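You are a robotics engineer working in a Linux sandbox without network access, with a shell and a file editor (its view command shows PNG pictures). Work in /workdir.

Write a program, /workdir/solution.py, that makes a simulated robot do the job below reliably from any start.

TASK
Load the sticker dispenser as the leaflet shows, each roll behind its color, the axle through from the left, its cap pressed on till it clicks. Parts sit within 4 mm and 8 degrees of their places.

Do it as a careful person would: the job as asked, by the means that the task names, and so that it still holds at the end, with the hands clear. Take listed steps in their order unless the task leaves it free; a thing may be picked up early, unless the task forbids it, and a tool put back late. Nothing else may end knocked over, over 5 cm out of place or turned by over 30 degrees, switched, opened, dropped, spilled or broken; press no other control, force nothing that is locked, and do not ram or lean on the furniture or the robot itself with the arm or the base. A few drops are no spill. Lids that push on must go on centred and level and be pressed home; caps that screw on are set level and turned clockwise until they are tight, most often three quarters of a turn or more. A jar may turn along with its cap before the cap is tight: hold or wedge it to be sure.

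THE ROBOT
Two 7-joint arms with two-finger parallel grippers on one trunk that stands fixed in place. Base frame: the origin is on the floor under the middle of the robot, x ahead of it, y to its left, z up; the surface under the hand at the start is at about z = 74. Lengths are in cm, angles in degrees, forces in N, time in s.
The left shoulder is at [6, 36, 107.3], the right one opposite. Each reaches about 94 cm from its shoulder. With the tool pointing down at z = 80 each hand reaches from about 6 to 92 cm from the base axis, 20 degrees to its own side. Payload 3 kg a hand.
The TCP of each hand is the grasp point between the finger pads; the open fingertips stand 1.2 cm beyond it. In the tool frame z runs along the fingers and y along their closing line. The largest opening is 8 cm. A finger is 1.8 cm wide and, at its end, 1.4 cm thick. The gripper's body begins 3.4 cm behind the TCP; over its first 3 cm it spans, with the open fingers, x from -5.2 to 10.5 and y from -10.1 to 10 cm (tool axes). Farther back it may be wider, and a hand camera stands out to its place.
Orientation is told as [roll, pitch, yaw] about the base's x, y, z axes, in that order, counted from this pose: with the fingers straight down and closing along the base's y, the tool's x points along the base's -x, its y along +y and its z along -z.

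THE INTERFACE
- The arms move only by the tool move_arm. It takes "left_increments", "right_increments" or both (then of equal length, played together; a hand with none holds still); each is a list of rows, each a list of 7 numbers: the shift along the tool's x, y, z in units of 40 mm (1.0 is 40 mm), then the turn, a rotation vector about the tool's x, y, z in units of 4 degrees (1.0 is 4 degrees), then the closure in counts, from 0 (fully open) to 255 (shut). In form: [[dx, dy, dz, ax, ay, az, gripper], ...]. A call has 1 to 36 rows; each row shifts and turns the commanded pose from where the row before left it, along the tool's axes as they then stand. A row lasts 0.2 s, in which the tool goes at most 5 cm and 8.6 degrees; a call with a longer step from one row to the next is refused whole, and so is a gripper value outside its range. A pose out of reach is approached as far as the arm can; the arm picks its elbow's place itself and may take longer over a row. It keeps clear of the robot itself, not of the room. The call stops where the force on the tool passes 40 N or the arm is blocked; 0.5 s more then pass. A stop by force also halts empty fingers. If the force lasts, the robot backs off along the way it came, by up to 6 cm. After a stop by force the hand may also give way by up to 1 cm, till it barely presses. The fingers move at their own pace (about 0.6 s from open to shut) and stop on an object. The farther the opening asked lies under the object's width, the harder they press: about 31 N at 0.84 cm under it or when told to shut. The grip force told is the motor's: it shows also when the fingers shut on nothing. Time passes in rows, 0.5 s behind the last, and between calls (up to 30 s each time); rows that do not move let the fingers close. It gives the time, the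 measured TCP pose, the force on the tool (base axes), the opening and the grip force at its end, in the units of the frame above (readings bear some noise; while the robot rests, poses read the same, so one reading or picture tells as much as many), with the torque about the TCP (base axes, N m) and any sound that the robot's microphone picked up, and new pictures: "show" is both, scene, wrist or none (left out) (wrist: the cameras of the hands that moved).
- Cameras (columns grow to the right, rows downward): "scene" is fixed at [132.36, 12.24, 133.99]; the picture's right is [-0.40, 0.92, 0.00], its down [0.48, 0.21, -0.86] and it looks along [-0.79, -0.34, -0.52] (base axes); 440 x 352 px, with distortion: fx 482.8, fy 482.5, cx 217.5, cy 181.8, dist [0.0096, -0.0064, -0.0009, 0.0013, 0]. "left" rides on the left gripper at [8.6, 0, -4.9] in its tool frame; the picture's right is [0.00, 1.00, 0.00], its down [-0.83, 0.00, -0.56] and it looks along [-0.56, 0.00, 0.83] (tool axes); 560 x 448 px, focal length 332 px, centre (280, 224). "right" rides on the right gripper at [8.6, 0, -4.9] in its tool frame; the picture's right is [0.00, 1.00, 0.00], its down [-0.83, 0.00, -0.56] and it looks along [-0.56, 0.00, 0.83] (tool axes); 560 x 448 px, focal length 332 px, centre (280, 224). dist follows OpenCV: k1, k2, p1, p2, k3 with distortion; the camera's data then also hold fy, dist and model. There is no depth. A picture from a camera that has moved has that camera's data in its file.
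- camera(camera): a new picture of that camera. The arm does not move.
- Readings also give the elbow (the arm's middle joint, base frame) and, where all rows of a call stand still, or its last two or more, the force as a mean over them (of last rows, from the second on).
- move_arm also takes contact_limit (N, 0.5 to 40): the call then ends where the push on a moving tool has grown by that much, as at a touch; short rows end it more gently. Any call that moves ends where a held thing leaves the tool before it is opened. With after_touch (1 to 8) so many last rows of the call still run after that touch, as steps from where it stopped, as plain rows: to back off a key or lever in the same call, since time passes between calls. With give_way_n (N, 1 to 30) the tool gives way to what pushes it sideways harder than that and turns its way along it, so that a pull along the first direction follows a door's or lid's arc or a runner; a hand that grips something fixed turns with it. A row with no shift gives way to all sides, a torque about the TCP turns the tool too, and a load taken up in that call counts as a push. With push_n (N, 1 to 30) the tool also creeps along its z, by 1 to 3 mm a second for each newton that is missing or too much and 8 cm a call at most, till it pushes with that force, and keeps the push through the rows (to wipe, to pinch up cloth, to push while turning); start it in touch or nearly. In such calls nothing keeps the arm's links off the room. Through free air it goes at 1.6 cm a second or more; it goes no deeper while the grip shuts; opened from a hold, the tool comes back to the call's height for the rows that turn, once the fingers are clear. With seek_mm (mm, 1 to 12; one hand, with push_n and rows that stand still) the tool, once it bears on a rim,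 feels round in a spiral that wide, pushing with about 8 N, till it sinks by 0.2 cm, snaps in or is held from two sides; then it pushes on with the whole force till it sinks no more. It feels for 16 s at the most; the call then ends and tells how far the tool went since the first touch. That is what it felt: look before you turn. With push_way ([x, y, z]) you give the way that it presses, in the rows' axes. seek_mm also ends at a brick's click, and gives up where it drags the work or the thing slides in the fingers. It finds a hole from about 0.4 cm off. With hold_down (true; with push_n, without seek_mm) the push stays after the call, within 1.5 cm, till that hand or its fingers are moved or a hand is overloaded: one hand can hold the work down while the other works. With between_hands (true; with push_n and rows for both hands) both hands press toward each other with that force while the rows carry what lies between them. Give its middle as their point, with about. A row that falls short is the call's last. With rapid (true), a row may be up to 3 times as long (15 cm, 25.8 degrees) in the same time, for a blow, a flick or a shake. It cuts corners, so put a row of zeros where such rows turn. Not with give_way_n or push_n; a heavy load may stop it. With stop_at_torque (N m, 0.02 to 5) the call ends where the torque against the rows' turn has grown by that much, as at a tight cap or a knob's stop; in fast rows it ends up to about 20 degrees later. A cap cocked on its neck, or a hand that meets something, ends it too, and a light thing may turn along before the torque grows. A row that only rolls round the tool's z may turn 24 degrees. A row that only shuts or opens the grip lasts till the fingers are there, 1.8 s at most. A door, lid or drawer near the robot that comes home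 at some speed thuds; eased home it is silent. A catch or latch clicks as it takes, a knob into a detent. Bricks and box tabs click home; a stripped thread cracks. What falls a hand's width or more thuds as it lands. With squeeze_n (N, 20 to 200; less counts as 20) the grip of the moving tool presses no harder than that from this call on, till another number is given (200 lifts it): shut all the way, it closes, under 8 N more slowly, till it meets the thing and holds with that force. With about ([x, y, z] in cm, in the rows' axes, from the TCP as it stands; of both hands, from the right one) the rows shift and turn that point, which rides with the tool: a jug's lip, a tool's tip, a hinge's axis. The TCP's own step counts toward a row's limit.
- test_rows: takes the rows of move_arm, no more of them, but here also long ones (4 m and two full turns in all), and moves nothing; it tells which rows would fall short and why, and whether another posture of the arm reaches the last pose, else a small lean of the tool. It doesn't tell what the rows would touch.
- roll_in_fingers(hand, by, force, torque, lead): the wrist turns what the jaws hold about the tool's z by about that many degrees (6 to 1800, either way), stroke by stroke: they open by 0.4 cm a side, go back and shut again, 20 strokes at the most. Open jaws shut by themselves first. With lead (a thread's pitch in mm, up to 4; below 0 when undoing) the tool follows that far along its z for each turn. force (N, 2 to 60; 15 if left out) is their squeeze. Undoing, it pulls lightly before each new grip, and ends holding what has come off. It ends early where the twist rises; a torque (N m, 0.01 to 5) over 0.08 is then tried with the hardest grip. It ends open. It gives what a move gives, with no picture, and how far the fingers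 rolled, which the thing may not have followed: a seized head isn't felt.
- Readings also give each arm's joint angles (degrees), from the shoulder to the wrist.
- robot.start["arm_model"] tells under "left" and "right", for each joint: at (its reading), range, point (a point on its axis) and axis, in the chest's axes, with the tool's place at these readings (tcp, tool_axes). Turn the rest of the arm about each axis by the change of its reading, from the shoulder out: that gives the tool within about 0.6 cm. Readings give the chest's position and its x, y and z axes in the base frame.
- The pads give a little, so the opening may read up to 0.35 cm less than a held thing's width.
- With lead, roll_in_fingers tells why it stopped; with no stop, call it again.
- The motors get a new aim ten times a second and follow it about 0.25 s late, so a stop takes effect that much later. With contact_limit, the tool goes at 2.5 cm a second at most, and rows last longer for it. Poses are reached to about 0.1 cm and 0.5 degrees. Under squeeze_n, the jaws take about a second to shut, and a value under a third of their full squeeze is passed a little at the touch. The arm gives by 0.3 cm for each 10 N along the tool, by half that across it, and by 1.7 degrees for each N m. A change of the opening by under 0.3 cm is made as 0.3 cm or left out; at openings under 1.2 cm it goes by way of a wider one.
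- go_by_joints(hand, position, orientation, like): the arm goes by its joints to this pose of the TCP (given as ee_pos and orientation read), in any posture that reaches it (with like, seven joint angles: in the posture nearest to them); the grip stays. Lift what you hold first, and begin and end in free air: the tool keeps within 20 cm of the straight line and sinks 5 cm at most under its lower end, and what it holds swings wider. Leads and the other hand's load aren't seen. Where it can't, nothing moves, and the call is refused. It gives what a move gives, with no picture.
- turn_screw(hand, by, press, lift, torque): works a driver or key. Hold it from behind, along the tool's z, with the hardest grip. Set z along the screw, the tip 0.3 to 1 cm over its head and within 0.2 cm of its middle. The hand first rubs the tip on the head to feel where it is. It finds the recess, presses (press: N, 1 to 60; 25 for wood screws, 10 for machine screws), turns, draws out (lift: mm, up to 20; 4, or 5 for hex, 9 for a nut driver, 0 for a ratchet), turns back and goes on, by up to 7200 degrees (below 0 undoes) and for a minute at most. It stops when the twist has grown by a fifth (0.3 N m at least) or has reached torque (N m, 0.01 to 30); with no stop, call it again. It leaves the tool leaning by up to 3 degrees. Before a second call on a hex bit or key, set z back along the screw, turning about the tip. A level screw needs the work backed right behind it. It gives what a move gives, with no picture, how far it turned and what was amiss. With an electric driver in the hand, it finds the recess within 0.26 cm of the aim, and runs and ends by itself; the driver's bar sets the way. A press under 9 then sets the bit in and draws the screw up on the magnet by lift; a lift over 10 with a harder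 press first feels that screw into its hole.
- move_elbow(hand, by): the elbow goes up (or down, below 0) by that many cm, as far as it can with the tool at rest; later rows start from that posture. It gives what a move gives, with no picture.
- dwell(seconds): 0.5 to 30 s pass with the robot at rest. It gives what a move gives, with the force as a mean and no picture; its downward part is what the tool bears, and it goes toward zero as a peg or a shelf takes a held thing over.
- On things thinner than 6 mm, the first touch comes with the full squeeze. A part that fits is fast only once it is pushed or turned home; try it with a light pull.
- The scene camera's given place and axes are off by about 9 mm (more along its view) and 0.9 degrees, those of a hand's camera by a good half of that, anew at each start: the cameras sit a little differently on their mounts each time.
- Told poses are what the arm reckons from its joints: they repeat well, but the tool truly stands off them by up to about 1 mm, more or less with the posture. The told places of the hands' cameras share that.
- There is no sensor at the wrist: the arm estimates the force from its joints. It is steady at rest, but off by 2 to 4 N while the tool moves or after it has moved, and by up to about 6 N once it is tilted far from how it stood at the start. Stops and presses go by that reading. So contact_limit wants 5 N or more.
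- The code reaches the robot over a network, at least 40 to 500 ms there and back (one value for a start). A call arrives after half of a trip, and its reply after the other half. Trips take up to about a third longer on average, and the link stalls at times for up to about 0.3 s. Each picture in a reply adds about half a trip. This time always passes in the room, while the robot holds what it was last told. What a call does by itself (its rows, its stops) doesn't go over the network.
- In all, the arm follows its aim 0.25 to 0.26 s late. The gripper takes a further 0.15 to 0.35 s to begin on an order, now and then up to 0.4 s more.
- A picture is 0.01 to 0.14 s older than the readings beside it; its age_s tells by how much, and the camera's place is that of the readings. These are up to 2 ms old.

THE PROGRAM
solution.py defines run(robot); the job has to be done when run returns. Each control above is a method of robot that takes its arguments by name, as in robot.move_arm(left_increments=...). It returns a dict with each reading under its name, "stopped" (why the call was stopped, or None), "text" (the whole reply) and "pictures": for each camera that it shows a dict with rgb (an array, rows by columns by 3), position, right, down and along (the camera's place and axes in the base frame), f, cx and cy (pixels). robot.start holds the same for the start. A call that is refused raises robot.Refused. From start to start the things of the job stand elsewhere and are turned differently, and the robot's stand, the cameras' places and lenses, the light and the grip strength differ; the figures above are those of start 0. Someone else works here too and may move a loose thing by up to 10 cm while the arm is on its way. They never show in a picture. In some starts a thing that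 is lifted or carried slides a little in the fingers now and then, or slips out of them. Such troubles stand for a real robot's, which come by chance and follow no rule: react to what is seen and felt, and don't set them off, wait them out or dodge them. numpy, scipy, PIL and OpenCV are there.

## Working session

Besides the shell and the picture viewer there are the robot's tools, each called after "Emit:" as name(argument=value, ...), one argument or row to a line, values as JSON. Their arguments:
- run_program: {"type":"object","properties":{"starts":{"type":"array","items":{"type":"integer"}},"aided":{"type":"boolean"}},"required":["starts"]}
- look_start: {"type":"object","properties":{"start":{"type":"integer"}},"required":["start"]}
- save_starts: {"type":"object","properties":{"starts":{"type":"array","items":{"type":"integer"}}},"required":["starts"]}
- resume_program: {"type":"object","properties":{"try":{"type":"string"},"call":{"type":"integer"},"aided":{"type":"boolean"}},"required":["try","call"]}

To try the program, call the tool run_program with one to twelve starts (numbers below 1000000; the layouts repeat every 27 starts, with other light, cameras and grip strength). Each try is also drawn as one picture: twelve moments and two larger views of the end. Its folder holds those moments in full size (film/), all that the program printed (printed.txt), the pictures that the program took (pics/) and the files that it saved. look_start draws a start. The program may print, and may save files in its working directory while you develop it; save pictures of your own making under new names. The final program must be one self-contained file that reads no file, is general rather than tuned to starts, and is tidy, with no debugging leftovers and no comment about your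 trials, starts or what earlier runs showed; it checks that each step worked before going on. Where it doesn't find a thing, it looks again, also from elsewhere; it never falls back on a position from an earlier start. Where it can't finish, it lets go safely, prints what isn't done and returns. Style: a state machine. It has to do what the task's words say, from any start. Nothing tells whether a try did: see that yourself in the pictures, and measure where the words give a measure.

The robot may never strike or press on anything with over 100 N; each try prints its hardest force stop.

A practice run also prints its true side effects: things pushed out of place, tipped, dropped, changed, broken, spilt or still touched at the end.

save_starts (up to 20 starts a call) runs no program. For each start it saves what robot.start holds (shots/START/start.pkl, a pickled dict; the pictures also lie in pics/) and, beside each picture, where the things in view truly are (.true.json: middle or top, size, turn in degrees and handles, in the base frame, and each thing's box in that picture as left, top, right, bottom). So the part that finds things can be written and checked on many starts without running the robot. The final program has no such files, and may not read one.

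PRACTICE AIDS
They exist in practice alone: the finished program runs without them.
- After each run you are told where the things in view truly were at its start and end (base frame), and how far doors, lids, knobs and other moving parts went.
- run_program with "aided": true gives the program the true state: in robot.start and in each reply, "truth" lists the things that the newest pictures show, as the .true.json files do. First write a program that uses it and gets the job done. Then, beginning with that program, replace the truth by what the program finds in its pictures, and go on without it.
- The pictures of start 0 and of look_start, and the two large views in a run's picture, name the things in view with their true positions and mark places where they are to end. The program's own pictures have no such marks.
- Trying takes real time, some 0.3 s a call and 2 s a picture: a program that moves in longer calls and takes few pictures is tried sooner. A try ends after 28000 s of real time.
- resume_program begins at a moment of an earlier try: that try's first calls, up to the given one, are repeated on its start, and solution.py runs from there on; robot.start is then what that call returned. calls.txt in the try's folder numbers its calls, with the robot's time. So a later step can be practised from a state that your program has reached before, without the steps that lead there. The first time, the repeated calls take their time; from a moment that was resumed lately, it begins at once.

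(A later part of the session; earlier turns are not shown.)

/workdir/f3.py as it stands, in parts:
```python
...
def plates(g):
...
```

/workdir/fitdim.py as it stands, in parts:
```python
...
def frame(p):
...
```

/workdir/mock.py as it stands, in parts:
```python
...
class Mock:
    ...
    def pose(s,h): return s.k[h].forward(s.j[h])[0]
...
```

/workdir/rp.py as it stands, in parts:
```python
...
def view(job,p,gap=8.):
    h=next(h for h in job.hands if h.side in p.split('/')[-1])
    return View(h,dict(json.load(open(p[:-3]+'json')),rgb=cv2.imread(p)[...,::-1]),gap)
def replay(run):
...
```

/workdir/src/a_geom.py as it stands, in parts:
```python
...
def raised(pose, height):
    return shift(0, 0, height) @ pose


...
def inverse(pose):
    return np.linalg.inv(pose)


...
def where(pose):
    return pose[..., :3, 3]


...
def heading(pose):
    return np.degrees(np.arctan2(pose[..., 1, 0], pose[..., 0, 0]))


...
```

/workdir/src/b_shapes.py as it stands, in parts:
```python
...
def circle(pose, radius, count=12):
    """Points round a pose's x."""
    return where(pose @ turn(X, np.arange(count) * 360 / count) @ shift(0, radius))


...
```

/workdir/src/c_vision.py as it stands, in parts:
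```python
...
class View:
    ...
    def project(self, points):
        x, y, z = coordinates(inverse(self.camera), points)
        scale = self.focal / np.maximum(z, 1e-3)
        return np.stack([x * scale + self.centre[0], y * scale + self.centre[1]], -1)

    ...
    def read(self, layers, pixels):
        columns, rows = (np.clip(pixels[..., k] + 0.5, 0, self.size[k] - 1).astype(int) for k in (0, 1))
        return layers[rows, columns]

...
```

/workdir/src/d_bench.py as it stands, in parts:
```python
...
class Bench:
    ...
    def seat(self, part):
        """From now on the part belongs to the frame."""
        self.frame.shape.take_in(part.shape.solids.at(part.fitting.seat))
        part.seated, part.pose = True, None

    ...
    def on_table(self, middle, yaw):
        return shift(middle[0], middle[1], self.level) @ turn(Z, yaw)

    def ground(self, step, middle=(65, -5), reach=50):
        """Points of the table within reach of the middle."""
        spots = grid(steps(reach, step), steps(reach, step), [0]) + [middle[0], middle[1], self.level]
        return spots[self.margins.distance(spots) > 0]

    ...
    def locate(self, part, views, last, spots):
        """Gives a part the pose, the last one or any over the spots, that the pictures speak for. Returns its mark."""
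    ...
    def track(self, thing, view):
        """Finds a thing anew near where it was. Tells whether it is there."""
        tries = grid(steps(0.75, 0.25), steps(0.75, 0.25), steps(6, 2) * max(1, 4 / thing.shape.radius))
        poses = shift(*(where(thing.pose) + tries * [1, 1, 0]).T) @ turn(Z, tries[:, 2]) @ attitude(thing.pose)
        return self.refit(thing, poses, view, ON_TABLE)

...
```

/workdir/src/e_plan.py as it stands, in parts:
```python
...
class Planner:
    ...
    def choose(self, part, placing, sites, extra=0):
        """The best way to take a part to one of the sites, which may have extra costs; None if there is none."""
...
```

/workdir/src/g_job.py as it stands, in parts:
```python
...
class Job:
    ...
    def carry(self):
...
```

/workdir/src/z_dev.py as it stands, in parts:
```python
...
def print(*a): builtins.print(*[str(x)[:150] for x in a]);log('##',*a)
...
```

Emit:
run_program(
  starts=[600,601,602,603,604,605,606,607,608,609,610,611],
  aided=false,
)

```text
start 600: the program ran to its end; ended at 1109 s after 689 calls; force stops 0; side effects: none; picture: runs/045_start600/film.png
truly, at the start (base frame, cm): dispenser frame middle [63.1, -24.6, 77.0], turned 26.0 degrees; green sticker roll middle [32.5, -22.4, 77.7], turned -29.0 degrees; yellow sticker roll middle [44.5, -21.3, 77.7], turned -30.0 degrees; red sticker roll middle [38.5, -21.8, 77.7], turned -28.0 degrees; spacer plate middle [76.8, -10.2, 78.3], turned -175.0 degrees; spacer plate middle [72.3, -10.6, 78.3], turned -175.0 degrees; dispenser axle middle [59.5, -11.2, 76.3], turned -85.0 degrees; guide bar middle [66.4, 1.5, 74.7], turned 6.0 degrees; axle cap middle [52.2, -0.7, 75.0], turned 92.0 degrees; leaflet middle [62.6, -45.9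, 87.3], turned -177.0 degrees
truly, at the end (base frame, cm): dispenser frame middle [43.1, -7.3, 77.0], turned -85.0 degrees; green sticker roll middle [44.1, -3.2, 78.3], turned 5.0 degrees; yellow sticker roll middle [44.5, -7.2, 78.3], turned 5.0 degrees; red sticker roll middle [44.8, -11.0, 78.3], turned -175.0 degrees; spacer plate middle [44.6, -9.1, 78.9], turned -85.0 degrees; spacer plate middle [44.3, -5.1, 78.9], turned 95.0 degrees; dispenser axle middle [44.5, -7.0, 78.3], turned 5.0 degrees; guide bar middle [39.7, -7.6, 77.3], turned 95.0 degrees; axle cap middle [45.1, -14.3, 78.3], turned -175.0 degrees
Setback in INSERT: stopped in row 8 (right hand): the held thing left the tool; the commanded pose is now the measured one
Setback in GRASP: the left hand met something on its way
Setback in GRASP: the left hand met something on its way
Setback in GRASP: the right hand met something on its way
Setback in GRASP: the left hand met something on its way
Setback in GRASP: the left hand met something on its way
Setback in GRASP: the left hand met something on its way
Setback in GRASP: the left hand met something on its way
Setback in GRASP: the right hand met something on its way
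Setback in GRASP: the right hand met something on its way
Setback in GRASP: stopped in row 4 (left hand): the held thing left the tool; the commanded pose is now the measured one
Setback in VERIFY: the cap is not where it should be
Setback in GRASP: the cap is not in the fingers
The dispenser is loaded.

start 601: the program ran to its end; ended at 482 s after 314 calls; force stops 0; side effects: none; picture: runs/045_start601/film.png
truly, at the start (base frame, cm): dispenser frame middle [55.1, -23.3, 77.0], turned 175.0 degrees; green sticker roll middle [29.9, -17.8, 77.7], turned -38.0 degrees; yellow sticker roll middle [41.9, -18.5, 77.7], turned -39.0 degrees; red sticker roll middle [35.9, -18.1, 77.7], turned -37.0 degrees; spacer plate middle [75.6, -12.6, 78.3], turned 176.0 degrees; spacer plate middle [71.1, -12.3, 78.3], turned 176.0 degrees; dispenser axle middle [58.4, -10.9, 76.3], turned -94.0 degrees; guide bar middle [49.1, -1.6, 74.7], turned -40.0 degrees; axle cap middle [46.7, -9.2, 75.0], turned 62.0 degrees; leaflet middle [46.8, -42.9, 87.3], turned 169.0 degrees
truly, at the end (base frame, cm): dispenser frame middle [53.9, -23.9, 77.0], turned -20.0 degrees; green sticker roll middle [50.5, -21.2, 78.3], turned -110.0 degrees; yellow sticker roll middle [54.4, -22.6, 78.3], turned 70.0 degrees; red sticker roll middle [58.2, -23.9, 78.3], turned 70.0 degrees; spacer plate middle [56.2, -23.3, 78.9], turned -20.0 degrees; spacer plate middle [52.5, -21.9, 78.9], turned -20.0 degrees; dispenser axle middle [54.2, -22.5, 78.3], turned 70.0 degrees; guide bar middle [52.7, -27.1, 77.3], turned -20.0 degrees; axle cap middle [61.0, -25.0, 78.3], turned -110.0 degrees
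The dispenser is loaded.

start 602: the program ran to its end; ended at 475 s after 306 calls; force stops 0; side effects: none; picture: runs/045_start602/film.png
truly, at the start (base frame, cm): dispenser frame middle [56.7, -16.8, 77.0], turned -92.0 degrees; green sticker roll middle [32.2, -15.5, 77.7], turned -31.0 degrees; yellow sticker roll middle [44.2, -14.6, 77.7], turned -31.0 degrees; red sticker roll middle [38.2, -15.0, 77.7], turned -29.0 degrees; spacer plate middle [76.7, -4.2, 78.3], turned -176.0 degrees; spacer plate middle [72.3, -4.5, 78.3], turned -176.0 degrees; dispenser axle middle [59.4, -4.8, 76.3], turned -86.0 degrees; guide bar middle [48.8, 4.0, 74.7], turned 172.0 degrees; axle cap middle [36.0, -2.1, 75.0], turned -59.0 degrees; leaflet middle [61.7, -39.5, 87.3], turned -178.0 degrees
truly, at the end (base frame, cm): dispenser frame middle [58.2, -19.1, 77.0], turned -15.0 degrees; green sticker roll middle [54.7, -16.7, 78.4], turned 75.0 degrees; yellow sticker roll middle [58.6, -17.7, 78.4], turned 75.0 degrees; red sticker roll middle [62.5, -18.8, 78.3], turned -105.0 degrees; spacer plate middle [60.5, -18.2, 78.9], turned 165.0 degrees; spacer plate middle [56.6, -17.3, 78.9], turned 165.0 degrees; dispenser axle middle [58.4, -17.7, 78.3], turned 75.0 degrees; guide bar middle [57.3, -22.4, 77.3], turned 165.0 degrees; axle cap middle [65.5, -19.6, 78.3], turned 75.0 degrees
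The dispenser is loaded.

start 603: the program ran to its end; ended at 446 s after 293 calls; force stops 0; side effects: none; picture: runs/045_start603/film.png
truly, at the start (base frame, cm): dispenser frame middle [75.2, -26.0, 77.0], turned -92.0 degrees; green sticker roll middle [33.3, -21.4, 77.7], turned -34.0 degrees; yellow sticker roll middle [45.3, -21.1, 77.7], turned -34.0 degrees; red sticker roll middle [39.3, -21.2, 77.7], turned -33.0 degrees; spacer plate middle [78.4, -12.5, 78.3], turned -179.0 degrees; spacer plate middle [73.9, -12.6, 78.3], turned -179.0 degrees; dispenser axle middle [61.1, -12.2, 76.3], turned -89.0 degrees; guide bar middle [87.1, -8.5, 74.7], turned -19.0 degrees; axle cap middle [46.4, -12.7, 75.0], turned -44.0 degrees; leaflet middle [64.8, -46.9, 87.3], turned -179.0 degrees
truly, at the end (base frame, cm): dispenser frame middle [38.0, -6.6, 77.0], turned -95.0 degrees; green sticker roll middle [39.8, -2.8, 78.3], turned -5.0 degrees; yellow sticker roll middle [39.4, -6.6, 78.3], turned -5.0 degrees; red sticker roll middle [39.0, -10.8, 78.3], turned 175.0 degrees; spacer plate middle [39.2, -8.7, 78.9], turned -95.0 degrees; spacer plate middle [39.5, -4.7, 78.9], turned -95.0 degrees; dispenser axle middle [39.4, -6.6, 78.3], turned -5.0 degrees; guide bar middle [34.6, -6.2, 77.3], turned -95.0 degrees; axle cap middle [38.7, -13.8, 78.3], turned -5.0 degrees
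The dispenser is loaded.

start 604: the program ran to its end; ended at 471 s after 304 calls; force stops 0; side effects: none; picture: runs/045_start604/film.png
truly, at the start (base frame, cm): dispenser frame middle [65.1, -11.0, 77.0], turned 101.0 degrees; green sticker roll middle [33.6, -11.3, 77.7], turned -30.0 degrees; yellow sticker roll middle [45.6, -10.2, 77.7], turned -30.0 degrees; red sticker roll middle [39.6, -10.7, 77.7], turned -29.0 degrees; spacer plate middle [78.0, 0.8, 78.3], turned -175.0 degrees; spacer plate middle [73.5, 0.4, 78.3], turned -175.0 degrees; dispenser axle middle [60.7, -0.2, 76.3], turned -85.0 degrees; guide bar middle [46.2, 9.4, 74.7], turned -40.0 degrees; axle cap middle [39.0, 1.3, 75.0], turned 88.0 degrees; leaflet middle [62.8, -33.1, 87.3], turned -173.0 degrees
truly, at the end (base frame, cm): dispenser frame middle [59.5, -12.9, 77.0], turned -16.0 degrees; green sticker roll middle [56.1, -10.5, 78.3], turned -106.0 degrees; yellow sticker roll middle [59.8, -11.5, 78.3], turned 74.0 degrees; red sticker roll middle [63.7, -12.7, 78.3], turned -106.0 degrees; spacer plate middle [61.8, -12.2, 78.9], turned -15.0 degrees; spacer plate middle [58.0, -11.0, 78.9], turned 164.0 degrees; dispenser axle middle [59.8, -11.5, 78.3], turned 74.0 degrees; guide bar middle [58.6, -16.3, 77.3], turned -16.0 degrees; axle cap middle [66.8, -13.5, 78.3], turned -106.0 degrees
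The dispenser is loaded.

start 605: the program ran to its end; ended at 611 s after 303 calls; force stops 0; side effects: none; picture: runs/045_start605/film.png
truly, at the start (base frame, cm): dispenser frame middle [70.8, -18.8, 77.0], turned 4.0 degrees; green sticker roll middle [41.7, -13.0, 77.7], turned -34.0 degrees; yellow sticker roll middle [53.7, -12.7, 77.7], turned -34.0 degrees; red sticker roll middle [47.7, -12.9, 77.7], turned -33.0 degrees; spacer plate middle [86.7, -4.0, 78.3], turned -179.0 degrees; spacer plate middle [82.2, -4.1, 78.3], turned -179.0 degrees; dispenser axle middle [69.4, -3.8, 76.3], turned -89.0 degrees; guide bar middle [43.6, -1.7, 74.7], turned -176.0 degrees; axle cap middle [63.9, 4.9, 75.0], turned 70.0 degrees; leaflet middle [65.5, -38.8, 87.3], turned 179.0 degrees
truly, at the end (base frame, cm): dispenser frame middle [67.4, -16.0, 77.0], turned -45.0 degrees; green sticker roll middle [65.6, -12.1, 78.3], turned 45.0 degrees; yellow sticker roll middle [68.4, -14.9, 78.4], turned 45.0 degrees; red sticker roll middle [71.3, -17.8, 78.3], turned 45.0 degrees; spacer plate middle [69.8, -16.4, 78.9], turned -46.0 degrees; spacer plate middle [67.0, -13.6, 78.9], turned -45.0 degrees; dispenser axle middle [68.3, -14.9, 78.3], turned -135.0 degrees; guide bar middle [65.0, -18.4, 77.3], turned 135.0 degrees; axle cap middle [73.5, -20.1, 78.3], turned 45.0 degrees
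The dispenser is loaded.

start 606: the program ran to its end; ended at 465 s after 282 calls; force stops 0; side effects: none; picture: runs/045_start606/film.png
truly, at the start (base frame, cm): dispenser frame middle [78.5, -20.3, 77.0], turned -13.0 degrees; green sticker roll middle [37.6, -16.7, 77.7], turned -32.0 degrees; yellow sticker roll middle [49.6, -16.1, 77.7], turned -32.0 degrees; red sticker roll middle [43.6, -16.4, 77.7], turned -31.0 degrees; spacer plate middle [82.3, -6.4, 78.3], turned -177.0 degrees; spacer plate middle [77.9, -6.6, 78.3], turned -177.0 degrees; dispenser axle middle [65.0, -6.7, 76.3], turned -87.0 degrees; guide bar middle [56.7, 3.2, 74.7], turned 72.0 degrees; axle cap middle [58.8, -17.5, 75.0], turned -151.0 degrees; leaflet middle [64.8, -41.0, 87.3], turned -177.0 degrees
truly, at the end (base frame, cm): dispenser frame middle [45.5, -1.8, 77.0], turned -90.0 degrees; green sticker roll middle [46.9, 2.2, 78.4], turned 0.0 degrees; yellow sticker roll middle [46.9, -1.8, 78.3], turned 0.0 degrees; red sticker roll middle [46.9, -5.8, 78.4], turned 0.0 degrees; spacer plate middle [46.8, -3.9, 78.9], turned -90.0 degrees; spacer plate middle [46.9, 0.2, 78.9], turned -90.0 degrees; dispenser axle middle [46.9, -1.7, 78.3], turned 0.0 degrees; guide bar middle [42.1, -1.8, 77.3], turned 90.0 degrees; axle cap middle [46.9, -9.0, 78.3], turned -180.0 degrees
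The dispenser is loaded.

start 607: the program ran to its end; ended at 460 s after 303 calls; force stops 0; side effects: none; picture: runs/045_start607/film.png
truly, at the start (base frame, cm): dispenser frame middle [59.0, -15.1, 77.0], turned -2.0 degrees; green sticker roll middle [28.9, -13.5, 77.7], turned -33.0 degrees; yellow sticker roll middle [40.9, -13.1, 77.7], turned -33.0 degrees; red sticker roll middle [34.9, -13.3, 77.7], turned -32.0 degrees; spacer plate middle [73.8, -3.9, 78.3], turned -178.0 degrees; spacer plate middle [69.4, -4.0, 78.3], turned -178.0 degrees; dispenser axle middle [56.5, -3.9, 76.3], turned -88.0 degrees; guide bar middle [69.6, 6.2, 74.7], turned -160.0 degrees; axle cap middle [49.2, 6.2, 75.0], turned -59.0 degrees; leaflet middle [62.3, -38.5, 87.3], turned -178.0 degrees
truly, at the end (base frame, cm): dispenser frame middle [58.5, -18.7, 77.0], turned -15.0 degrees; green sticker roll middle [55.0, -16.2, 78.3], turned -105.0 degrees; yellow sticker roll middle [59.1, -17.3, 78.4], turned 75.0 degrees; red sticker roll middle [62.8, -18.4, 78.3], turned -105.0 degrees; spacer plate middle [60.8, -17.9, 78.9], turned -15.0 degrees; spacer plate middle [57.0, -16.7, 78.9], turned -15.0 degrees; dispenser axle middle [58.8, -17.3, 78.3], turned 75.0 degrees; guide bar middle [57.6, -21.9, 77.3], turned 165.0 degrees; axle cap middle [65.8, -19.2, 78.3], turned 74.0 degrees
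The dispenser is loaded.

start 608: the program ran to its end; ended at 626 s after 365 calls; force stops 1, the hardest at 40 N; side effects: none; picture: runs/045_start608/film.png
truly, at the start (base frame, cm): dispenser frame middle [61.1, -22.1, 77.0], turned 15.0 degrees; green sticker roll middle [31.2, -15.6, 77.7], turned -36.0 degrees; yellow sticker roll middle [43.2, -15.9, 77.7], turned -36.0 degrees; red sticker roll middle [37.2, -15.8, 77.7], turned -35.0 degrees; spacer plate middle [76.6, -8.6, 78.3], turned 179.0 degrees; spacer plate middle [72.1, -8.5, 78.3], turned 179.0 degrees; dispenser axle middle [59.4, -7.6, 76.3], turned -91.0 degrees; guide bar middle [35.0, -6.1, 74.7], turned -32.0 degrees; axle cap middle [44.0, -2.4, 75.0], turned 106.0 degrees; leaflet middle [55.8, -41.7, 87.3], turned 177.0 degrees
truly, at the end (base frame, cm): dispenser frame middle [56.0, -20.9, 77.0], turned -25.0 degrees; green sticker roll middle [53.0, -17.9, 78.3], turned 65.0 degrees; yellow sticker roll middle [56.6, -19.6, 78.4], turned -115.0 degrees; red sticker roll middle [60.3, -21.3, 78.3], turned 65.0 degrees; spacer plate middle [58.4, -20.4, 78.9], turned 155.0 degrees; spacer plate middle [54.8, -18.8, 78.9], turned -25.0 degrees; dispenser axle middle [56.5, -19.5, 78.3], turned 65.0 degrees; guide bar middle [54.5, -23.9, 77.3], turned -25.0 degrees; axle cap middle [63.0, -22.6, 78.3], turned -115.0 degrees
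Setback in GRASP: stopped in row 4 (right hand): the held thing left the tool; the commanded pose is now the measured one
Setback in GRASP: stopped in row 18 (left hand): the force on the tool passed its limit at 40 N (the readings are from after the stop); the commanded pose is now the measured one
The dispenser is loaded.

start 609: the program ran to its end; ended at 455 s after 301 calls; force stops 0; side effects: none; picture: runs/045_start609/film.png
truly, at the start (base frame, cm): dispenser frame middle [58.9, -23.1, 77.0], turned -109.0 degrees; green sticker roll middle [28.8, -16.5, 77.7], turned -38.0 degrees; yellow sticker roll middle [40.8, -17.2, 77.7], turned -38.0 degrees; red sticker roll middle [34.8, -16.9, 77.7], turned -37.0 degrees; spacer plate middle [74.4, -11.0, 78.3], turned 177.0 degrees; spacer plate middle [69.9, -10.7, 78.3], turned 177.0 degrees; dispenser axle middle [57.2, -9.5, 76.3], turned -93.0 degrees; guide bar middle [46.3, -5.7, 74.7], turned -88.0 degrees; axle cap middle [52.5, -3.2, 75.0], turned 57.0 degrees; leaflet middle [52.4, -44.2, 87.3], turned 178.0 degrees
truly, at the end (base frame, cm): dispenser frame middle [53.9, -23.0, 77.0], turned -20.0 degrees; green sticker roll middle [50.6, -20.3, 78.4], turned 70.0 degrees; yellow sticker roll middle [54.5, -21.7, 78.3], turned 70.0 degrees; red sticker roll middle [58.2, -23.1, 78.4], turned -110.0 degrees; spacer plate middle [56.3, -22.5, 78.9], turned 160.0 degrees; spacer plate middle [52.6, -21.0, 78.9], turned -20.0 degrees; dispenser axle middle [54.3, -21.7, 78.3], turned 70.0 degrees; guide bar middle [52.8, -26.3, 77.3], turned 160.0 degrees; axle cap middle [61.1, -24.2, 78.3], turned -110.0 degrees
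The dispenser is loaded.

start 610: the program ran to its end; ended at 523 s after 287 calls; force stops 0; side effects: none; picture: runs/045_start610/film.png
truly, at the start (base frame, cm): dispenser frame middle [63.6, -17.9, 77.0], turned -65.0 degrees; green sticker roll middle [32.6, -16.2, 77.7], turned -31.0 degrees; yellow sticker roll middle [44.6, -15.5, 77.7], turned -31.0 degrees; red sticker roll middle [38.6, -15.9, 77.7], turned -30.0 degrees; spacer plate middle [77.3, -5.4, 78.3], turned -176.0 degrees; spacer plate middle [72.8, -5.7, 78.3], turned -176.0 degrees; dispenser axle middle [60.0, -5.9, 76.3], turned -86.0 degrees; guide bar middle [61.5, 4.7, 74.7], turned -85.0 degrees; axle cap middle [51.2, 2.7, 75.0], turned 109.0 degrees; leaflet middle [61.2, -41.0, 87.3], turned -179.0 degrees
truly, at the end (base frame, cm): dispenser frame middle [57.9, -20.1, 77.0], turned -16.0 degrees; green sticker roll middle [54.5, -17.7, 78.4], turned 74.0 degrees; yellow sticker roll middle [58.3, -18.7, 78.3], turned 74.0 degrees; red sticker roll middle [62.2, -19.8, 78.3], turned -106.0 degrees; spacer plate middle [60.2, -19.3, 78.9], turned 164.0 degrees; spacer plate middle [56.3, -18.1, 78.9], turned 164.0 degrees; dispenser axle middle [58.1, -18.7, 78.3], turned 74.0 degrees; guide bar middle [57.0, -23.4, 77.3], turned 164.0 degrees; axle cap middle [65.1, -20.6, 78.3], turned -106.0 degrees
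The dispenser is loaded.

start 611: the program ran to its end; ended at 475 s after 280 calls; force stops 0; side effects: none; picture: runs/045_start611/film.png
truly, at the start (base frame, cm): dispenser frame middle [78.8, -5.8, 77.0], turned 43.0 degrees; green sticker roll middle [52.5, -20.6, 77.7], turned 3.0 degrees; yellow sticker roll middle [61.9, -13.2, 77.7], turned 3.0 degrees; red sticker roll middle [57.2, -16.9, 77.7], turned 4.0 degrees; spacer plate middle [83.1, 13.6, 78.3], turned -142.0 degrees; spacer plate middle [79.6, 10.8, 78.3], turned -142.0 degrees; dispenser axle middle [69.2, 3.4, 76.3], turned -52.0 degrees; guide bar middle [54.7, 6.2, 74.7], turned -164.0 degrees; axle cap middle [55.2, -2.7, 75.0], turned 22.0 degrees; leaflet middle [86.2, -24.7, 87.3], turned -138.0 degrees
truly, at the end (base frame, cm): dispenser frame middle [46.1, -7.2, 77.0], turned -65.0 degrees; green sticker roll middle [45.6, -2.9, 78.3], turned 25.0 degrees; yellow sticker roll middle [47.4, -6.7, 78.3], turned 25.0 degrees; red sticker roll middle [49.0, -10.2, 78.3], turned -155.0 degrees; spacer plate middle [48.2, -8.5, 78.9], turned -65.0 degrees; spacer plate middle [46.5, -4.8, 78.9], turned 115.0 degrees; dispenser axle middle [47.3, -6.5, 78.3], turned 25.0 degrees; guide bar middle [43.0, -8.7, 77.3], turned 115.0 degrees; axle cap middle [50.4, -13.1, 78.3], turned 25.0 degrees
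The dispenser is loaded.
```

```bash
cd /workdir && ls runs/045_start600 runs/045_start600/film; ls runs/045_start600/pics | wc -l; cat > chk.py <<'E'
import re,sys,numpy as np
txt=open(sys.argv[1]).read()
for l in txt.strip().split('\n'):
    n,l=l.split(':',1)
    it=[(a.strip(),np.array(eval(b)),float(c)) for a,b,c in re.findall(r'([a-z ]+) middle (\[.*?\]), turned (\S+)',l)]
    f,y=it[0][1],np.radians(it[0][2]);R=np.array([[np.cos(y),np.sin(y),0],[-np.sin(y),np.cos(y),0],[0,0,1]])
    W={'green':(-4.04,1.4,4.35),'yellow':(0,1.4,4.35),'red':(4.04,1.4,4.35),'dispenser':(-.22,1.4,4.35),'guide':(0,-3.42,3.3),'axle':(7.2,1.4,4.35)}
    out=[]
    for a,p,t in it[1:]:
        q=R@(p-f)+[0,0,3];k=a.split()[0];w=W.get(k,(np.sign(q[0])*2.017,1.4,4.9))
        out.append('%s %.2f/%d'%(a.split()[-1] if k in('dispenser','axle','guide','spacer') else k,np.linalg.norm(q-w),(t-it[0][2]+45)%90-45))
    print(n,' '.join(out))
E
cat > /tmp/e45.txt <<'E'
600: dispenser frame middle [43.1, -7.3, 77.0], turned -85.0 degrees; green sticker roll middle [44.1, -3.2, 78.3], turned 5.0 degrees; yellow sticker roll middle [44.5, -7.2, 78.3], turned 5.0 degrees; red sticker roll middle [44.8, -11.0, 78.3], turned -175.0 degrees; spacer plate middle [44.6, -9.1, 78.9], turned -85.0 degrees; spacer plate middle [44.3, -5.1, 78.9], turned 95.0 degrees; dispenser axle middle [44.5, -7.0, 78.3], turned 5.0 degrees; guide bar middle [39.7, -7.6, 77.3], turned 95.0 degrees; axle cap middle [45.1, -14.3, 78.3], turned -175.0 degrees
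601: dispenser frame middle [53.9, -23.9, 77.0], turned -20.0 degrees; green sticker roll middle [50.5, -21.2, 78.3], turned -110.0 degrees; yellow sticker roll middle [54.4, -22.6, 78.3], turned 70.0 degrees; red sticker roll middle [58.2, -23.9, 78.3], turned 70.0 degrees; spacer plate middle [56.2, -23.3, 78.9], turned -20.0 degrees; spacer plate middle [52.5, -21.9, 78.9], turned -20.0 degrees; dispenser axle middle [54.2, -22.5, 78.3], turned 70.0 degrees; guide bar middle [52.7, -27.1, 77.3], turned -20.0 degrees; axle cap middle [61.0, -25.0, 78.3], turned -110.0 degrees
602: dispenser frame middle [58.2, -19.1, 77.0], turned -15.0 degrees; green sticker roll middle [54.7, -16.7, 78.4], turned 75.0 degrees; yellow sticker roll middle [58.6, -17.7, 78.4], turned 75.0 degrees; red sticker roll middle [62.5, -18.8, 78.3], turned -105.0 degrees; spacer plate middle [60.5, -18.2, 78.9], turned 165.0 degrees; spacer plate middle [56.6, -17.3, 78.9], turned 165.0 degrees; dispenser axle middle [58.4, -17.7, 78.3], turned 75.0 degrees; guide bar middle [57.3, -22.4, 77.3], turned 165.0 degrees; axle cap middle [65.5, -19.6, 78.3], turned 75.0 degrees
603: dispenser frame middle [38.0, -6.6, 77.0], turned -95.0 degrees; green sticker roll middle [39.8, -2.8, 78.3], turned -5.0 degrees; yellow sticker roll middle [39.4, -6.6, 78.3], turned -5.0 degrees; red sticker roll middle [39.0, -10.8, 78.3], turned 175.0 degrees; spacer plate middle [39.2, -8.7, 78.9], turned -95.0 degrees; spacer plate middle [39.5, -4.7, 78.9], turned -95.0 degrees; dispenser axle middle [39.4, -6.6, 78.3], turned -5.0 degrees; guide bar middle [34.6, -6.2, 77.3], turned -95.0 degrees; axle cap middle [38.7, -13.8, 78.3], turned -5.0 degrees
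604: dispenser frame middle [59.5, -12.9, 77.0], turned -16.0 degrees; green sticker roll middle [56.1, -10.5, 78.3], turned -106.0 degrees; yellow sticker roll middle [59.8, -11.5, 78.3], turned 74.0 degrees; red sticker roll middle [63.7, -12.7, 78.3], turned -106.0 degrees; spacer plate middle [61.8, -12.2, 78.9], turned -15.0 degrees; spacer plate middle [58.0, -11.0, 78.9], turned 164.0 degrees; dispenser axle middle [59.8, -11.5, 78.3], turned 74.0 degrees; guide bar middle [58.6, -16.3, 77.3], turned -16.0 degrees; axle cap middle [66.8, -13.5, 78.3], turned -106.0 degrees
605: dispenser frame middle [67.4, -16.0, 77.0], turned -45.0 degrees; green sticker roll middle [65.6, -12.1, 78.3], turned 45.0 degrees; yellow sticker roll middle [68.4, -14.9, 78.4], turned 45.0 degrees; red sticker roll middle [71.3, -17.8, 78.3], turned 45.0 degrees; spacer plate middle [69.8, -16.4, 78.9], turned -46.0 degrees; spacer plate middle [67.0, -13.6, 78.9], turned -45.0 degrees; dispenser axle middle [68.3, -14.9, 78.3], turned -135.0 degrees; guide bar middle [65.0, -18.4, 77.3], turned 135.0 degrees; axle cap middle [73.5, -20.1, 78.3], turned 45.0 degrees
606: dispenser frame middle [45.5, -1.8, 77.0], turned -90.0 degrees; green sticker roll middle [46.9, 2.2, 78.4], turned 0.0 degrees; yellow sticker roll middle [46.9, -1.8, 78.3], turned 0.0 degrees; red sticker roll middle [46.9, -5.8, 78.4], turned 0.0 degrees; spacer plate middle [46.8, -3.9, 78.9], turned -90.0 degrees; spacer plate middle [46.9, 0.2, 78.9], turned -90.0 degrees; dispenser axle middle [46.9, -1.7, 78.3], turned 0.0 degrees; guide bar middle [42.1, -1.8, 77.3], turned 90.0 degrees; axle cap middle [46.9, -9.0, 78.3], turned -180.0 degrees
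607: dispenser frame middle [58.5, -18.7, 77.0], turned -15.0 degrees; green sticker roll middle [55.0, -16.2, 78.3], turned -105.0 degrees; yellow sticker roll middle [59.1, -17.3, 78.4], turned 75.0 degrees; red sticker roll middle [62.8, -18.4, 78.3], turned -105.0 degrees; spacer plate middle [60.8, -17.9, 78.9], turned -15.0 degrees; spacer plate middle [57.0, -16.7, 78.9], turned -15.0 degrees; dispenser axle middle [58.8, -17.3, 78.3], turned 75.0 degrees; guide bar middle [57.6, -21.9, 77.3], turned 165.0 degrees; axle cap middle [65.8, -19.2, 78.3], turned 74.0 degrees
608: dispenser frame middle [56.0, -20.9, 77.0], turned -25.0 degrees; green sticker roll middle [53.0, -17.9, 78.3], turned 65.0 degrees; yellow sticker roll middle [56.6, -19.6, 78.4], turned -115.0 degrees; red sticker roll middle [60.3, -21.3, 78.3], turned 65.0 degrees; spacer plate middle [58.4, -20.4, 78.9], turned 155.0 degrees; spacer plate middle [54.8, -18.8, 78.9], turned -25.0 degrees; dispenser axle middle [56.5, -19.5, 78.3], turned 65.0 degrees; guide bar middle [54.5, -23.9, 77.3], turned -25.0 degrees; axle cap middle [63.0, -22.6, 78.3], turned -115.0 degrees
609: dispenser frame middle [53.9, -23.0, 77.0], turned -20.0 degrees; green sticker roll middle [50.6, -20.3, 78.4], turned 70.0 degrees; yellow sticker roll middle [54.5, -21.7, 78.3], turned 70.0 degrees; red sticker roll middle [58.2, -23.1, 78.4], turned -110.0 degrees; spacer plate middle [56.3, -22.5, 78.9], turned 160.0 degrees; spacer plate middle [52.6, -21.0, 78.9], turned -20.0 degrees; dispenser axle middle [54.3, -21.7, 78.3], turned 70.0 degrees; guide bar middle [52.8, -26.3, 77.3], turned 160.0 degrees; axle cap middle [61.1, -24.2, 78.3], turned -110.0 degrees
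610: dispenser frame middle [57.9, -20.1, 77.0], turned -16.0 degrees; green sticker roll middle [54.5, -17.7, 78.4], turned 74.0 degrees; yellow sticker roll middle [58.3, -18.7, 78.3], turned 74.0 degrees; red sticker roll middle [62.2, -19.8, 78.3], turned -106.0 degrees; spacer plate middle [60.2, -19.3, 78.9], turned 164.0 degrees; spacer plate middle [56.3, -18.1, 78.9], turned 164.0 degrees; dispenser axle middle [58.1, -18.7, 78.3], turned 74.0 degrees; guide bar middle [57.0, -23.4, 77.3], turned 164.0 degrees; axle cap middle [65.1, -20.6, 78.3], turned -106.0 degrees
611: dispenser frame middle [46.1, -7.2, 77.0], turned -65.0 degrees; green sticker roll middle [45.6, -2.9, 78.3], turned 25.0 degrees; yellow sticker roll middle [47.4, -6.7, 78.3], turned 25.0 degrees; red sticker roll middle [49.0, -10.2, 78.3], turned -155.0 degrees; spacer plate middle [48.2, -8.5, 78.9], turned -65.0 degrees; spacer plate middle [46.5, -4.8, 78.9], turned 115.0 degrees; dispenser axle middle [47.3, -6.5, 78.3], turned 25.0 degrees; guide bar middle [43.0, -8.7, 77.3], turned 115.0 degrees; axle cap middle [50.4, -13.1, 78.3], turned 25.0 degrees
E
python chk.py /tmp/e45.txt
```

```text
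runs/045_start600:
calls.txt
film
film.png
pics
printed.txt
solution.py

runs/045_start600/film:
00_0s.png
01_67s.png
02_100s.png
03_142s.png
04_200s.png
05_284s.png
06_351s.png
07_494s.png
08_687s.png
09_893s.png
10_995s.png
11_1109s.png
220
600 green 0.08/0 yellow 0.05/0 red 0.21/0 plate 0.11/0 plate 0.07/0 axle 0.07/0 bar 0.01/0 cap 0.07/0
601 green 0.10/0 yellow 0.06/0 red 0.09/0 plate 0.08/0 plate 0.02/0 axle 0.06/0 bar 0.03/0 cap 0.16/0
602 green 0.06/0 yellow 0.08/0 red 0.06/0 plate 0.07/0 plate 0.08/0 axle 0.07/0 bar 0.02/0 cap 0.05/0
603 green 0.13/0 yellow 0.13/0 red 0.08/0 plate 0.04/0 plate 0.07/0 axle 0.11/0 bar 0.10/0 cap 0.13/0
604 green 0.12/0 yellow 0.11/0 red 0.09/0 plate 0.09/1 plate 0.05/0 axle 0.14/0 bar 0.12/0 cap 0.06/0
605 green 0.10/0 yellow 0.12/0 red 0.10/0 plate 0.04/-1 plate 0.04/0 axle 0.09/0 bar 0.03/0 cap 0.05/0
606 green 0.06/0 yellow 0.05/0 red 0.06/0 plate 0.13/0 plate 0.02/0 axle 0.13/0 bar 0.02/0 cap 0.05/0
607 green 0.12/0 yellow 0.25/0 red 0.06/0 plate 0.03/0 plate 0.15/0 axle 0.16/0 bar 0.10/0 cap 0.05/-1
608 green 0.09/0 yellow 0.06/0 red 0.08/0 plate 0.09/0 plate 0.04/0 axle 0.12/0 bar 0.11/0 cap 0.15/0
609 green 0.05/0 yellow 0.13/0 red 0.07/0 plate 0.13/0 plate 0.12/0 axle 0.16/0 bar 0.11/0 cap 0.09/0
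610 green 0.12/0 yellow 0.08/0 red 0.09/0 plate 0.03/0 plate 0.11/0 axle 0.06/0 bar 0.04/0 cap 0.18/0
611 green 0.09/0 yellow 0.11/0 red 0.11/0 plate 0.07/0 plate 0.03/0 axle 0.11/0 bar 0.05/0 cap 0.06/0
```

View /workdir/runs/045_start600/film.png

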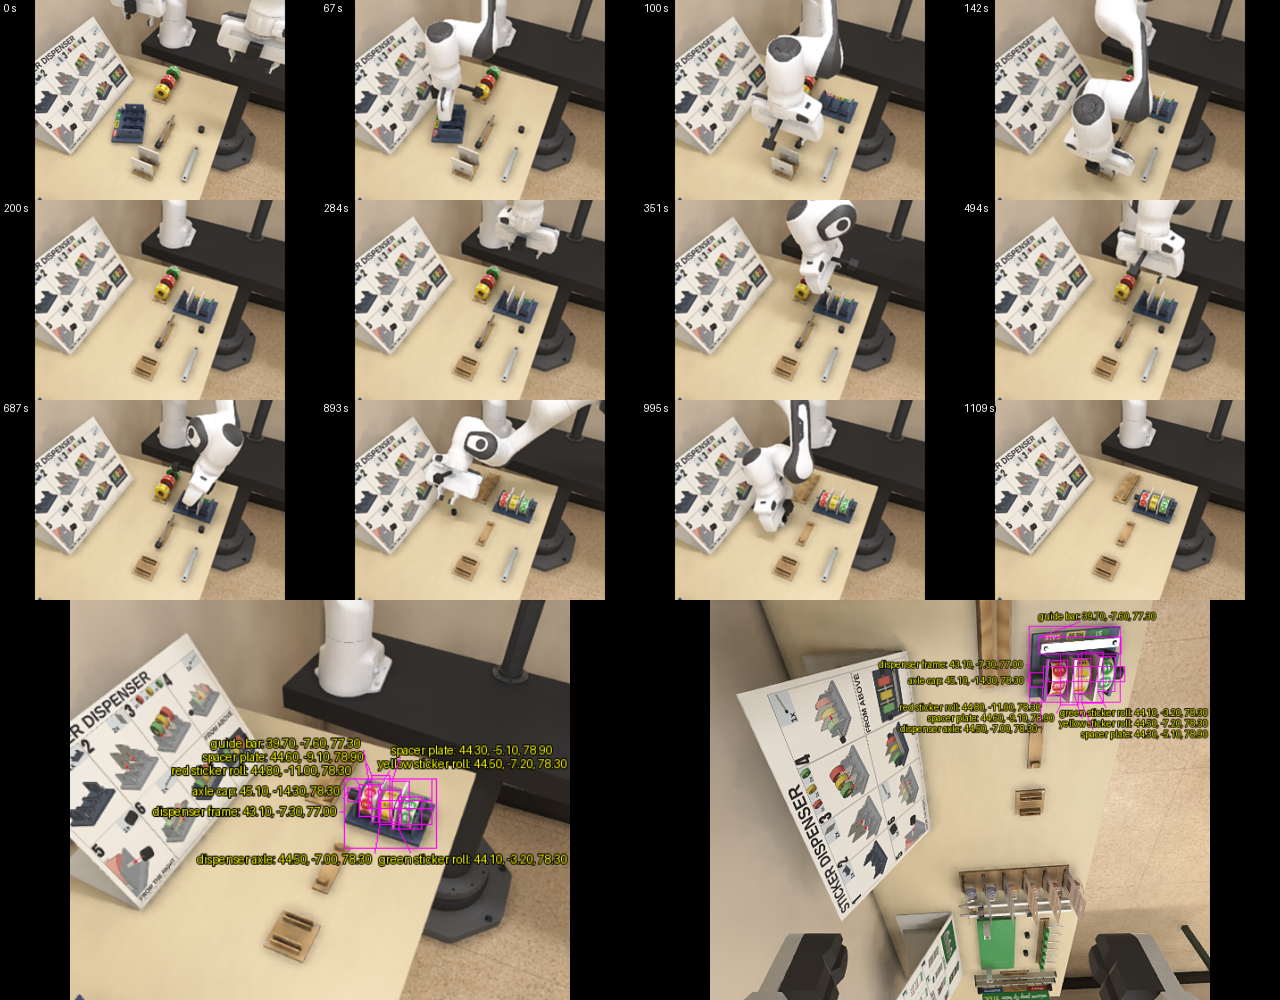

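```bash
cd /workdir && ls runs/045_start600/pics | grep png | tr '\n' ' ' | cut -c1-2500; echo; awk '{printf "%s:%s:%s ", $1,$2,substr($4,1,2)}' runs/045_start600/calls.txt | tr ' ' '\n' | grep ":ca" | tr '\n' ' ' | cut -c1-2000; cat rp.py
```

```text
000_left.png 000_right.png 000_scene.png 008_right.png 011_right.png 015_right.png 021_left.png 024_left.png 028_left.png 034_right.png 056_right.png 060_right.png 074_right.png 085_right.png 089_right.png 103_right.png 113_right.png 116_right.png 120_right.png 126_left.png 129_left.png 142_right.png 145_right.png 149_right.png 154_left.png 158_left.png 170_right.png 173_right.png 176_right.png 182_left.png 188_right.png 198_right.png 201_right.png 204_right.png 210_left.png 213_left.png 225_right.png 228_right.png 232_right.png 237_left.png 240_left.png 252_right.png 255_right.png 259_right.png 264_left.png 267_left.png 279_right.png 282_right.png 285_right.png 291_left.png 294_left.png 306_right.png 309_right.png 312_right.png 317_left.png 323_right.png 332_right.png 335_right.png 339_right.png 344_left.png 349_right.png 359_right.png 362_right.png 365_right.png 370_left.png 374_left.png 390_right.png 393_right.png 397_right.png 403_left.png 406_left.png 428_right.png 431_right.png 434_right.png 441_left.png 446_right.png 455_right.png 467_right.png 472_left.png 484_left.png 496_left.png 499_left.png 508_left.png 520_left.png 523_left.png 535_left.png 546_left.png 550_left.png 559_left.png 581_left.png 584_left.png 605_left.png 614_right.png 617_right.png 620_right.png 623_right.png 626_right.png 641_right.png 644_right.png 647_right.png 650_right.png 653_right.png 675_right.png 678_right.png 687_right.png 717_right.png 720_right.png 729_right.png 734_right.png 739_right.png 

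7:7.9:ca 10:10.8:ca 13:14.5:ca 18:22.0:ca 21:25.3:ca 24:29.0:ca 29:66.4:ca 47:97.5:ca 50:101.4:ca 62:118.7:ca 71:130.4:ca 74:134.8:ca 86:151.6:ca 95:163.0:ca 98:167.1:ca 101:171.2:ca 106:180.6:ca 109:186.9:ca 120:203.3:ca 123:207.5:ca 126:211.5:ca 131:220.4:ca 134:226.7:ca 145:242.2:ca 148:246.3:ca 151:250.3:ca 156:259.0:ca 161:270.7:ca 170:283.8:ca 173:287.9:ca 176:292.0:ca 181:300.7:ca 184:308.1:ca 195:324.4:ca 198:328.5:ca 201:332.8:ca 206:342.3:ca 209:349.0:ca 220:364.6:ca 223:368.7:ca 226:372.8:ca 231:381.5:ca 234:387.9:ca 245:403.2:ca 248:407.4:ca 251:411.4:ca 256:420.1:ca 259:427.5:ca 270:443.5:ca 273:447.6:ca 276:451.7:ca 281:461.1:ca 286:473.7:ca 295:485.8:ca 298:490.0:ca 301:494.1:ca 306:503.6:ca 311:515.9:ca 320:528.1:ca 323:532.3:ca 326:536.4:ca 331:545.8:ca 334:554.7:ca 350:576.4:ca 353:580.5:ca 356:584.6:ca 362:595.1:ca 365:603.9:ca 386:637.7:ca 389:641.8:ca 392:646.0:ca 398:657.7:ca 403:669.8:ca 412:682.7:ca 423:695.8:ca 428:703.1:ca 440:721.4:ca 451:735.1:ca 454:739.2:ca 463:754.0:ca 474:767.7:ca 477:771.8:ca 489:789.3:ca 500:802.9:ca 503:807.6:ca 512:822.6:ca 533:861.4:ca 536:865.9:ca 556:894.8:ca 565:906.5:ca 568:910.6:ca 571:914.7:ca 574:923.0:ca 577:936.6:ca 591:959.3:ca 594:963.4:ca 597:967.5:ca 600:975.8:ca 603:988.3:ca 624:1017.2:ca 627:1021.2:ca 636:1034.5:ca 665:1073.0:ca 668:1078.2:ca 677:1092.6:ca 682:1099.4:ca 687:1104.9:ca 
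"""Replays the survey of a run from its pics folder."""
import pickle,sys,time,os,json,glob,resource
for f in ('a_geom','b_shapes','c_vision','d_bench','e_plan','f_hand','g_job'): exec(compile(open(f'src/{f}.py').read(),f'src/{f}.py','exec'))
np.set_printoptions(suppress=True,precision=2,linewidth=200)
class R0:
    class Refused(Exception): pass
def mem(): return resource.getrusage(0).ru_maxrss//1024
def pics(d): return [p for p in sorted(glob.glob(d+'/pics/*.png')) if '/000_' not in p]
def view(job,p,gap=8.):
    h=next(h for h in job.hands if h.side in p.split('/')[-1])
    return View(h,dict(json.load(open(p[:-3]+'json')),rgb=cv2.imread(p)[...,::-1]),gap)
def replay(run):
    d='runs/'+run.replace('_','_start');i=int(run.split('_')[1]);r=R0()
    r.start=pickle.load(open(f'shots/{i if os.path.exists(f"shots/{i}") else i%27}/start.pkl','rb'))
    job=Job(r);job.dir=d
    job.look_round=lambda:[view(job,p) for p in pics(d)[:6]]
    for h in job.hands: h.slide=lambda *a:None
    job.survey()
    for h in job.hands: h.pose=h.aim=h.park;h.joints=h.kinematics.solve(h.park)
    return job
```

```bash
cd /workdir && python - <<'E'
import cv2,numpy as np
d='runs/045_start600/pics/'
n='113_right 129_left 158_left 188_right 213_left 294_left 323_right 374_left 406_left 428_right 446_right 455_right'.split()
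im=[cv2.putText(cv2.resize(cv2.imread(d+k+'.png'),(420,336)),k,(5,18),0,.6,(0,0,255),2) for k in n]
cv2.imwrite('v/a.png',np.vstack([np.hstack(im[i:i+4]) for i in (0,4,8)]))
E
```

```text
(no output)
```

View /workdir/v/a.png

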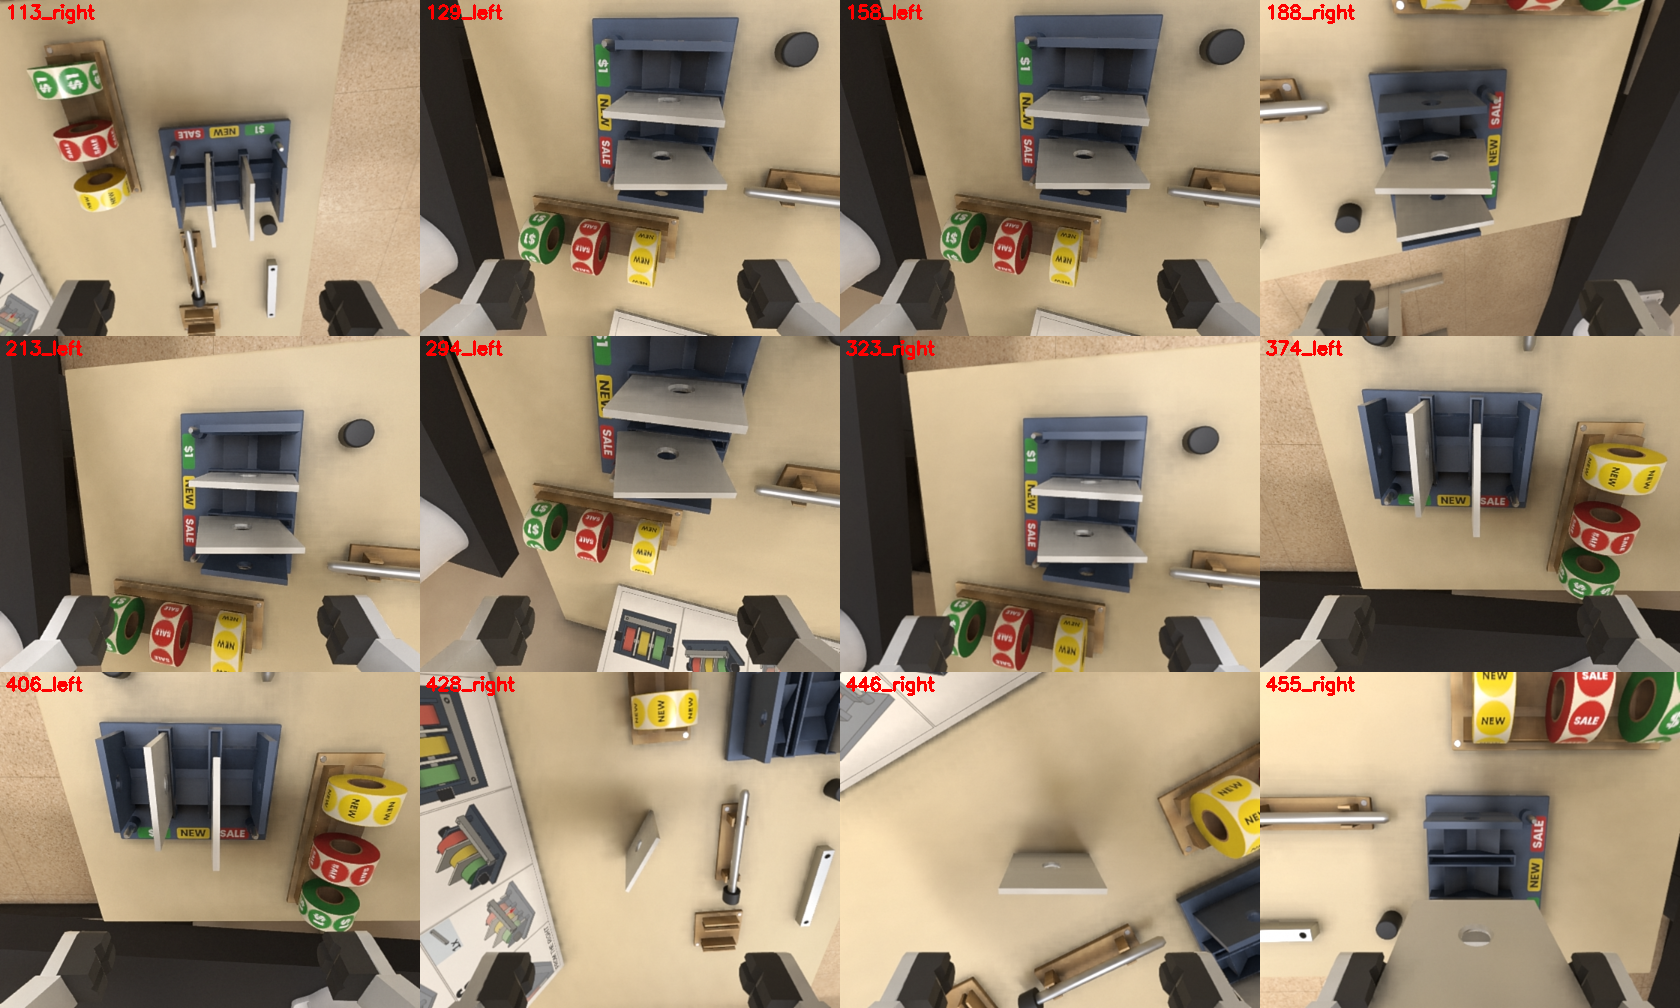

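```bash
cd /workdir && cat > t68.py <<'E'
from rp import *
job=replay('045_600');b=job.bench;d=job.dir+'/pics/'
b.frame.pose=b.on_table([43.1,-7.3],-85)
V=lambda n:[view(job,d+k+'.png') for k in n.split()]
print(b.track(b.frame,V('085_right')[0]),where(b.frame.pose),heading(b.frame.pose))
b.seat(b.plates[0]);p=b.plates[1]
last=raised(b.frame.pose@p.fitting.seat,3)
out=[]
for n,a in (('113_right 116_right 120_right 126_left','129_left'),('170_right 173_right 176_right 182_left','188_right')):
    p.pose=None
    m=b.locate(p,V(n),last,b.ground(0.6,where(last),16));last=p.pose
    L=inverse(b.frame.pose)@p.pose;print(m,b.dbg,where(L),L[:3,:3])
    c=job.planner.choose(p,p.fitting,b.frame.pose[None])
    v=V(a)[0];print(b.track(p,v),p.mark,where(inverse(b.frame.pose)@p.pose));print(c and inverse(b.frame.pose)@c.pick)
    im=cv2.imread(d+a+'.png')
    for q in v.project(carry(p.pose,p.shape.points)): cv2.circle(im,tuple(int(x+.5) for x in q),1,(0,0,255),-1)
    out.append(im)
cv2.imwrite('v/a.png',np.hstack(out))
E
python t68.py
```

```text
True [43.05 -6.97 74.  ] -85.25305669340055
0.6293636200804125 [np.float64(0.63), np.float64(0.0), np.float64(0.28), np.float64(0.24), np.float64(0.04), np.float64(0.34), np.float64(0.37), np.float64(0.04), np.float64(0.49), [np.float64(0.68), np.float64(0.6), np.float64(0.63), np.float64(0.6)]] [1.97 1.34 5.75] [[ 1.   -0.    0.02]
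 [-0.    0.97  0.25]
 [-0.02 -0.25  0.97]]
True 0.5093172980101305 [2.12 1.27 5.75]
[[ 1.    0.01  0.07  2.17]
 [ 0.03 -0.97 -0.25  1.9 ]
 [ 0.06  0.25 -0.97  8.17]
 [ 0.    0.    0.    1.  ]]
0.5890749901358021 [np.float64(0.59), np.float64(0.59), np.float64(0.28), np.float64(0.26), np.float64(0.08), np.float64(0.38), np.float64(0.31), np.float64(0.07), np.float64(0.46), [np.float64(0.64), np.float64(0.59), np.float64(0.6), np.float64(0.58)]] [2.   1.2  5.75] [[ 1.   -0.    0.01]
 [-0.    0.97  0.26]
 [-0.01 -0.26  0.97]]
True 0.5209506044392255 [2.02 1.27 5.75]
[[ 1.    0.    0.07  2.05]
 [ 0.02 -0.97 -0.26  1.92]
 [ 0.07  0.26 -0.96  8.17]
 [ 0.    0.    0.    1.  ]]
```

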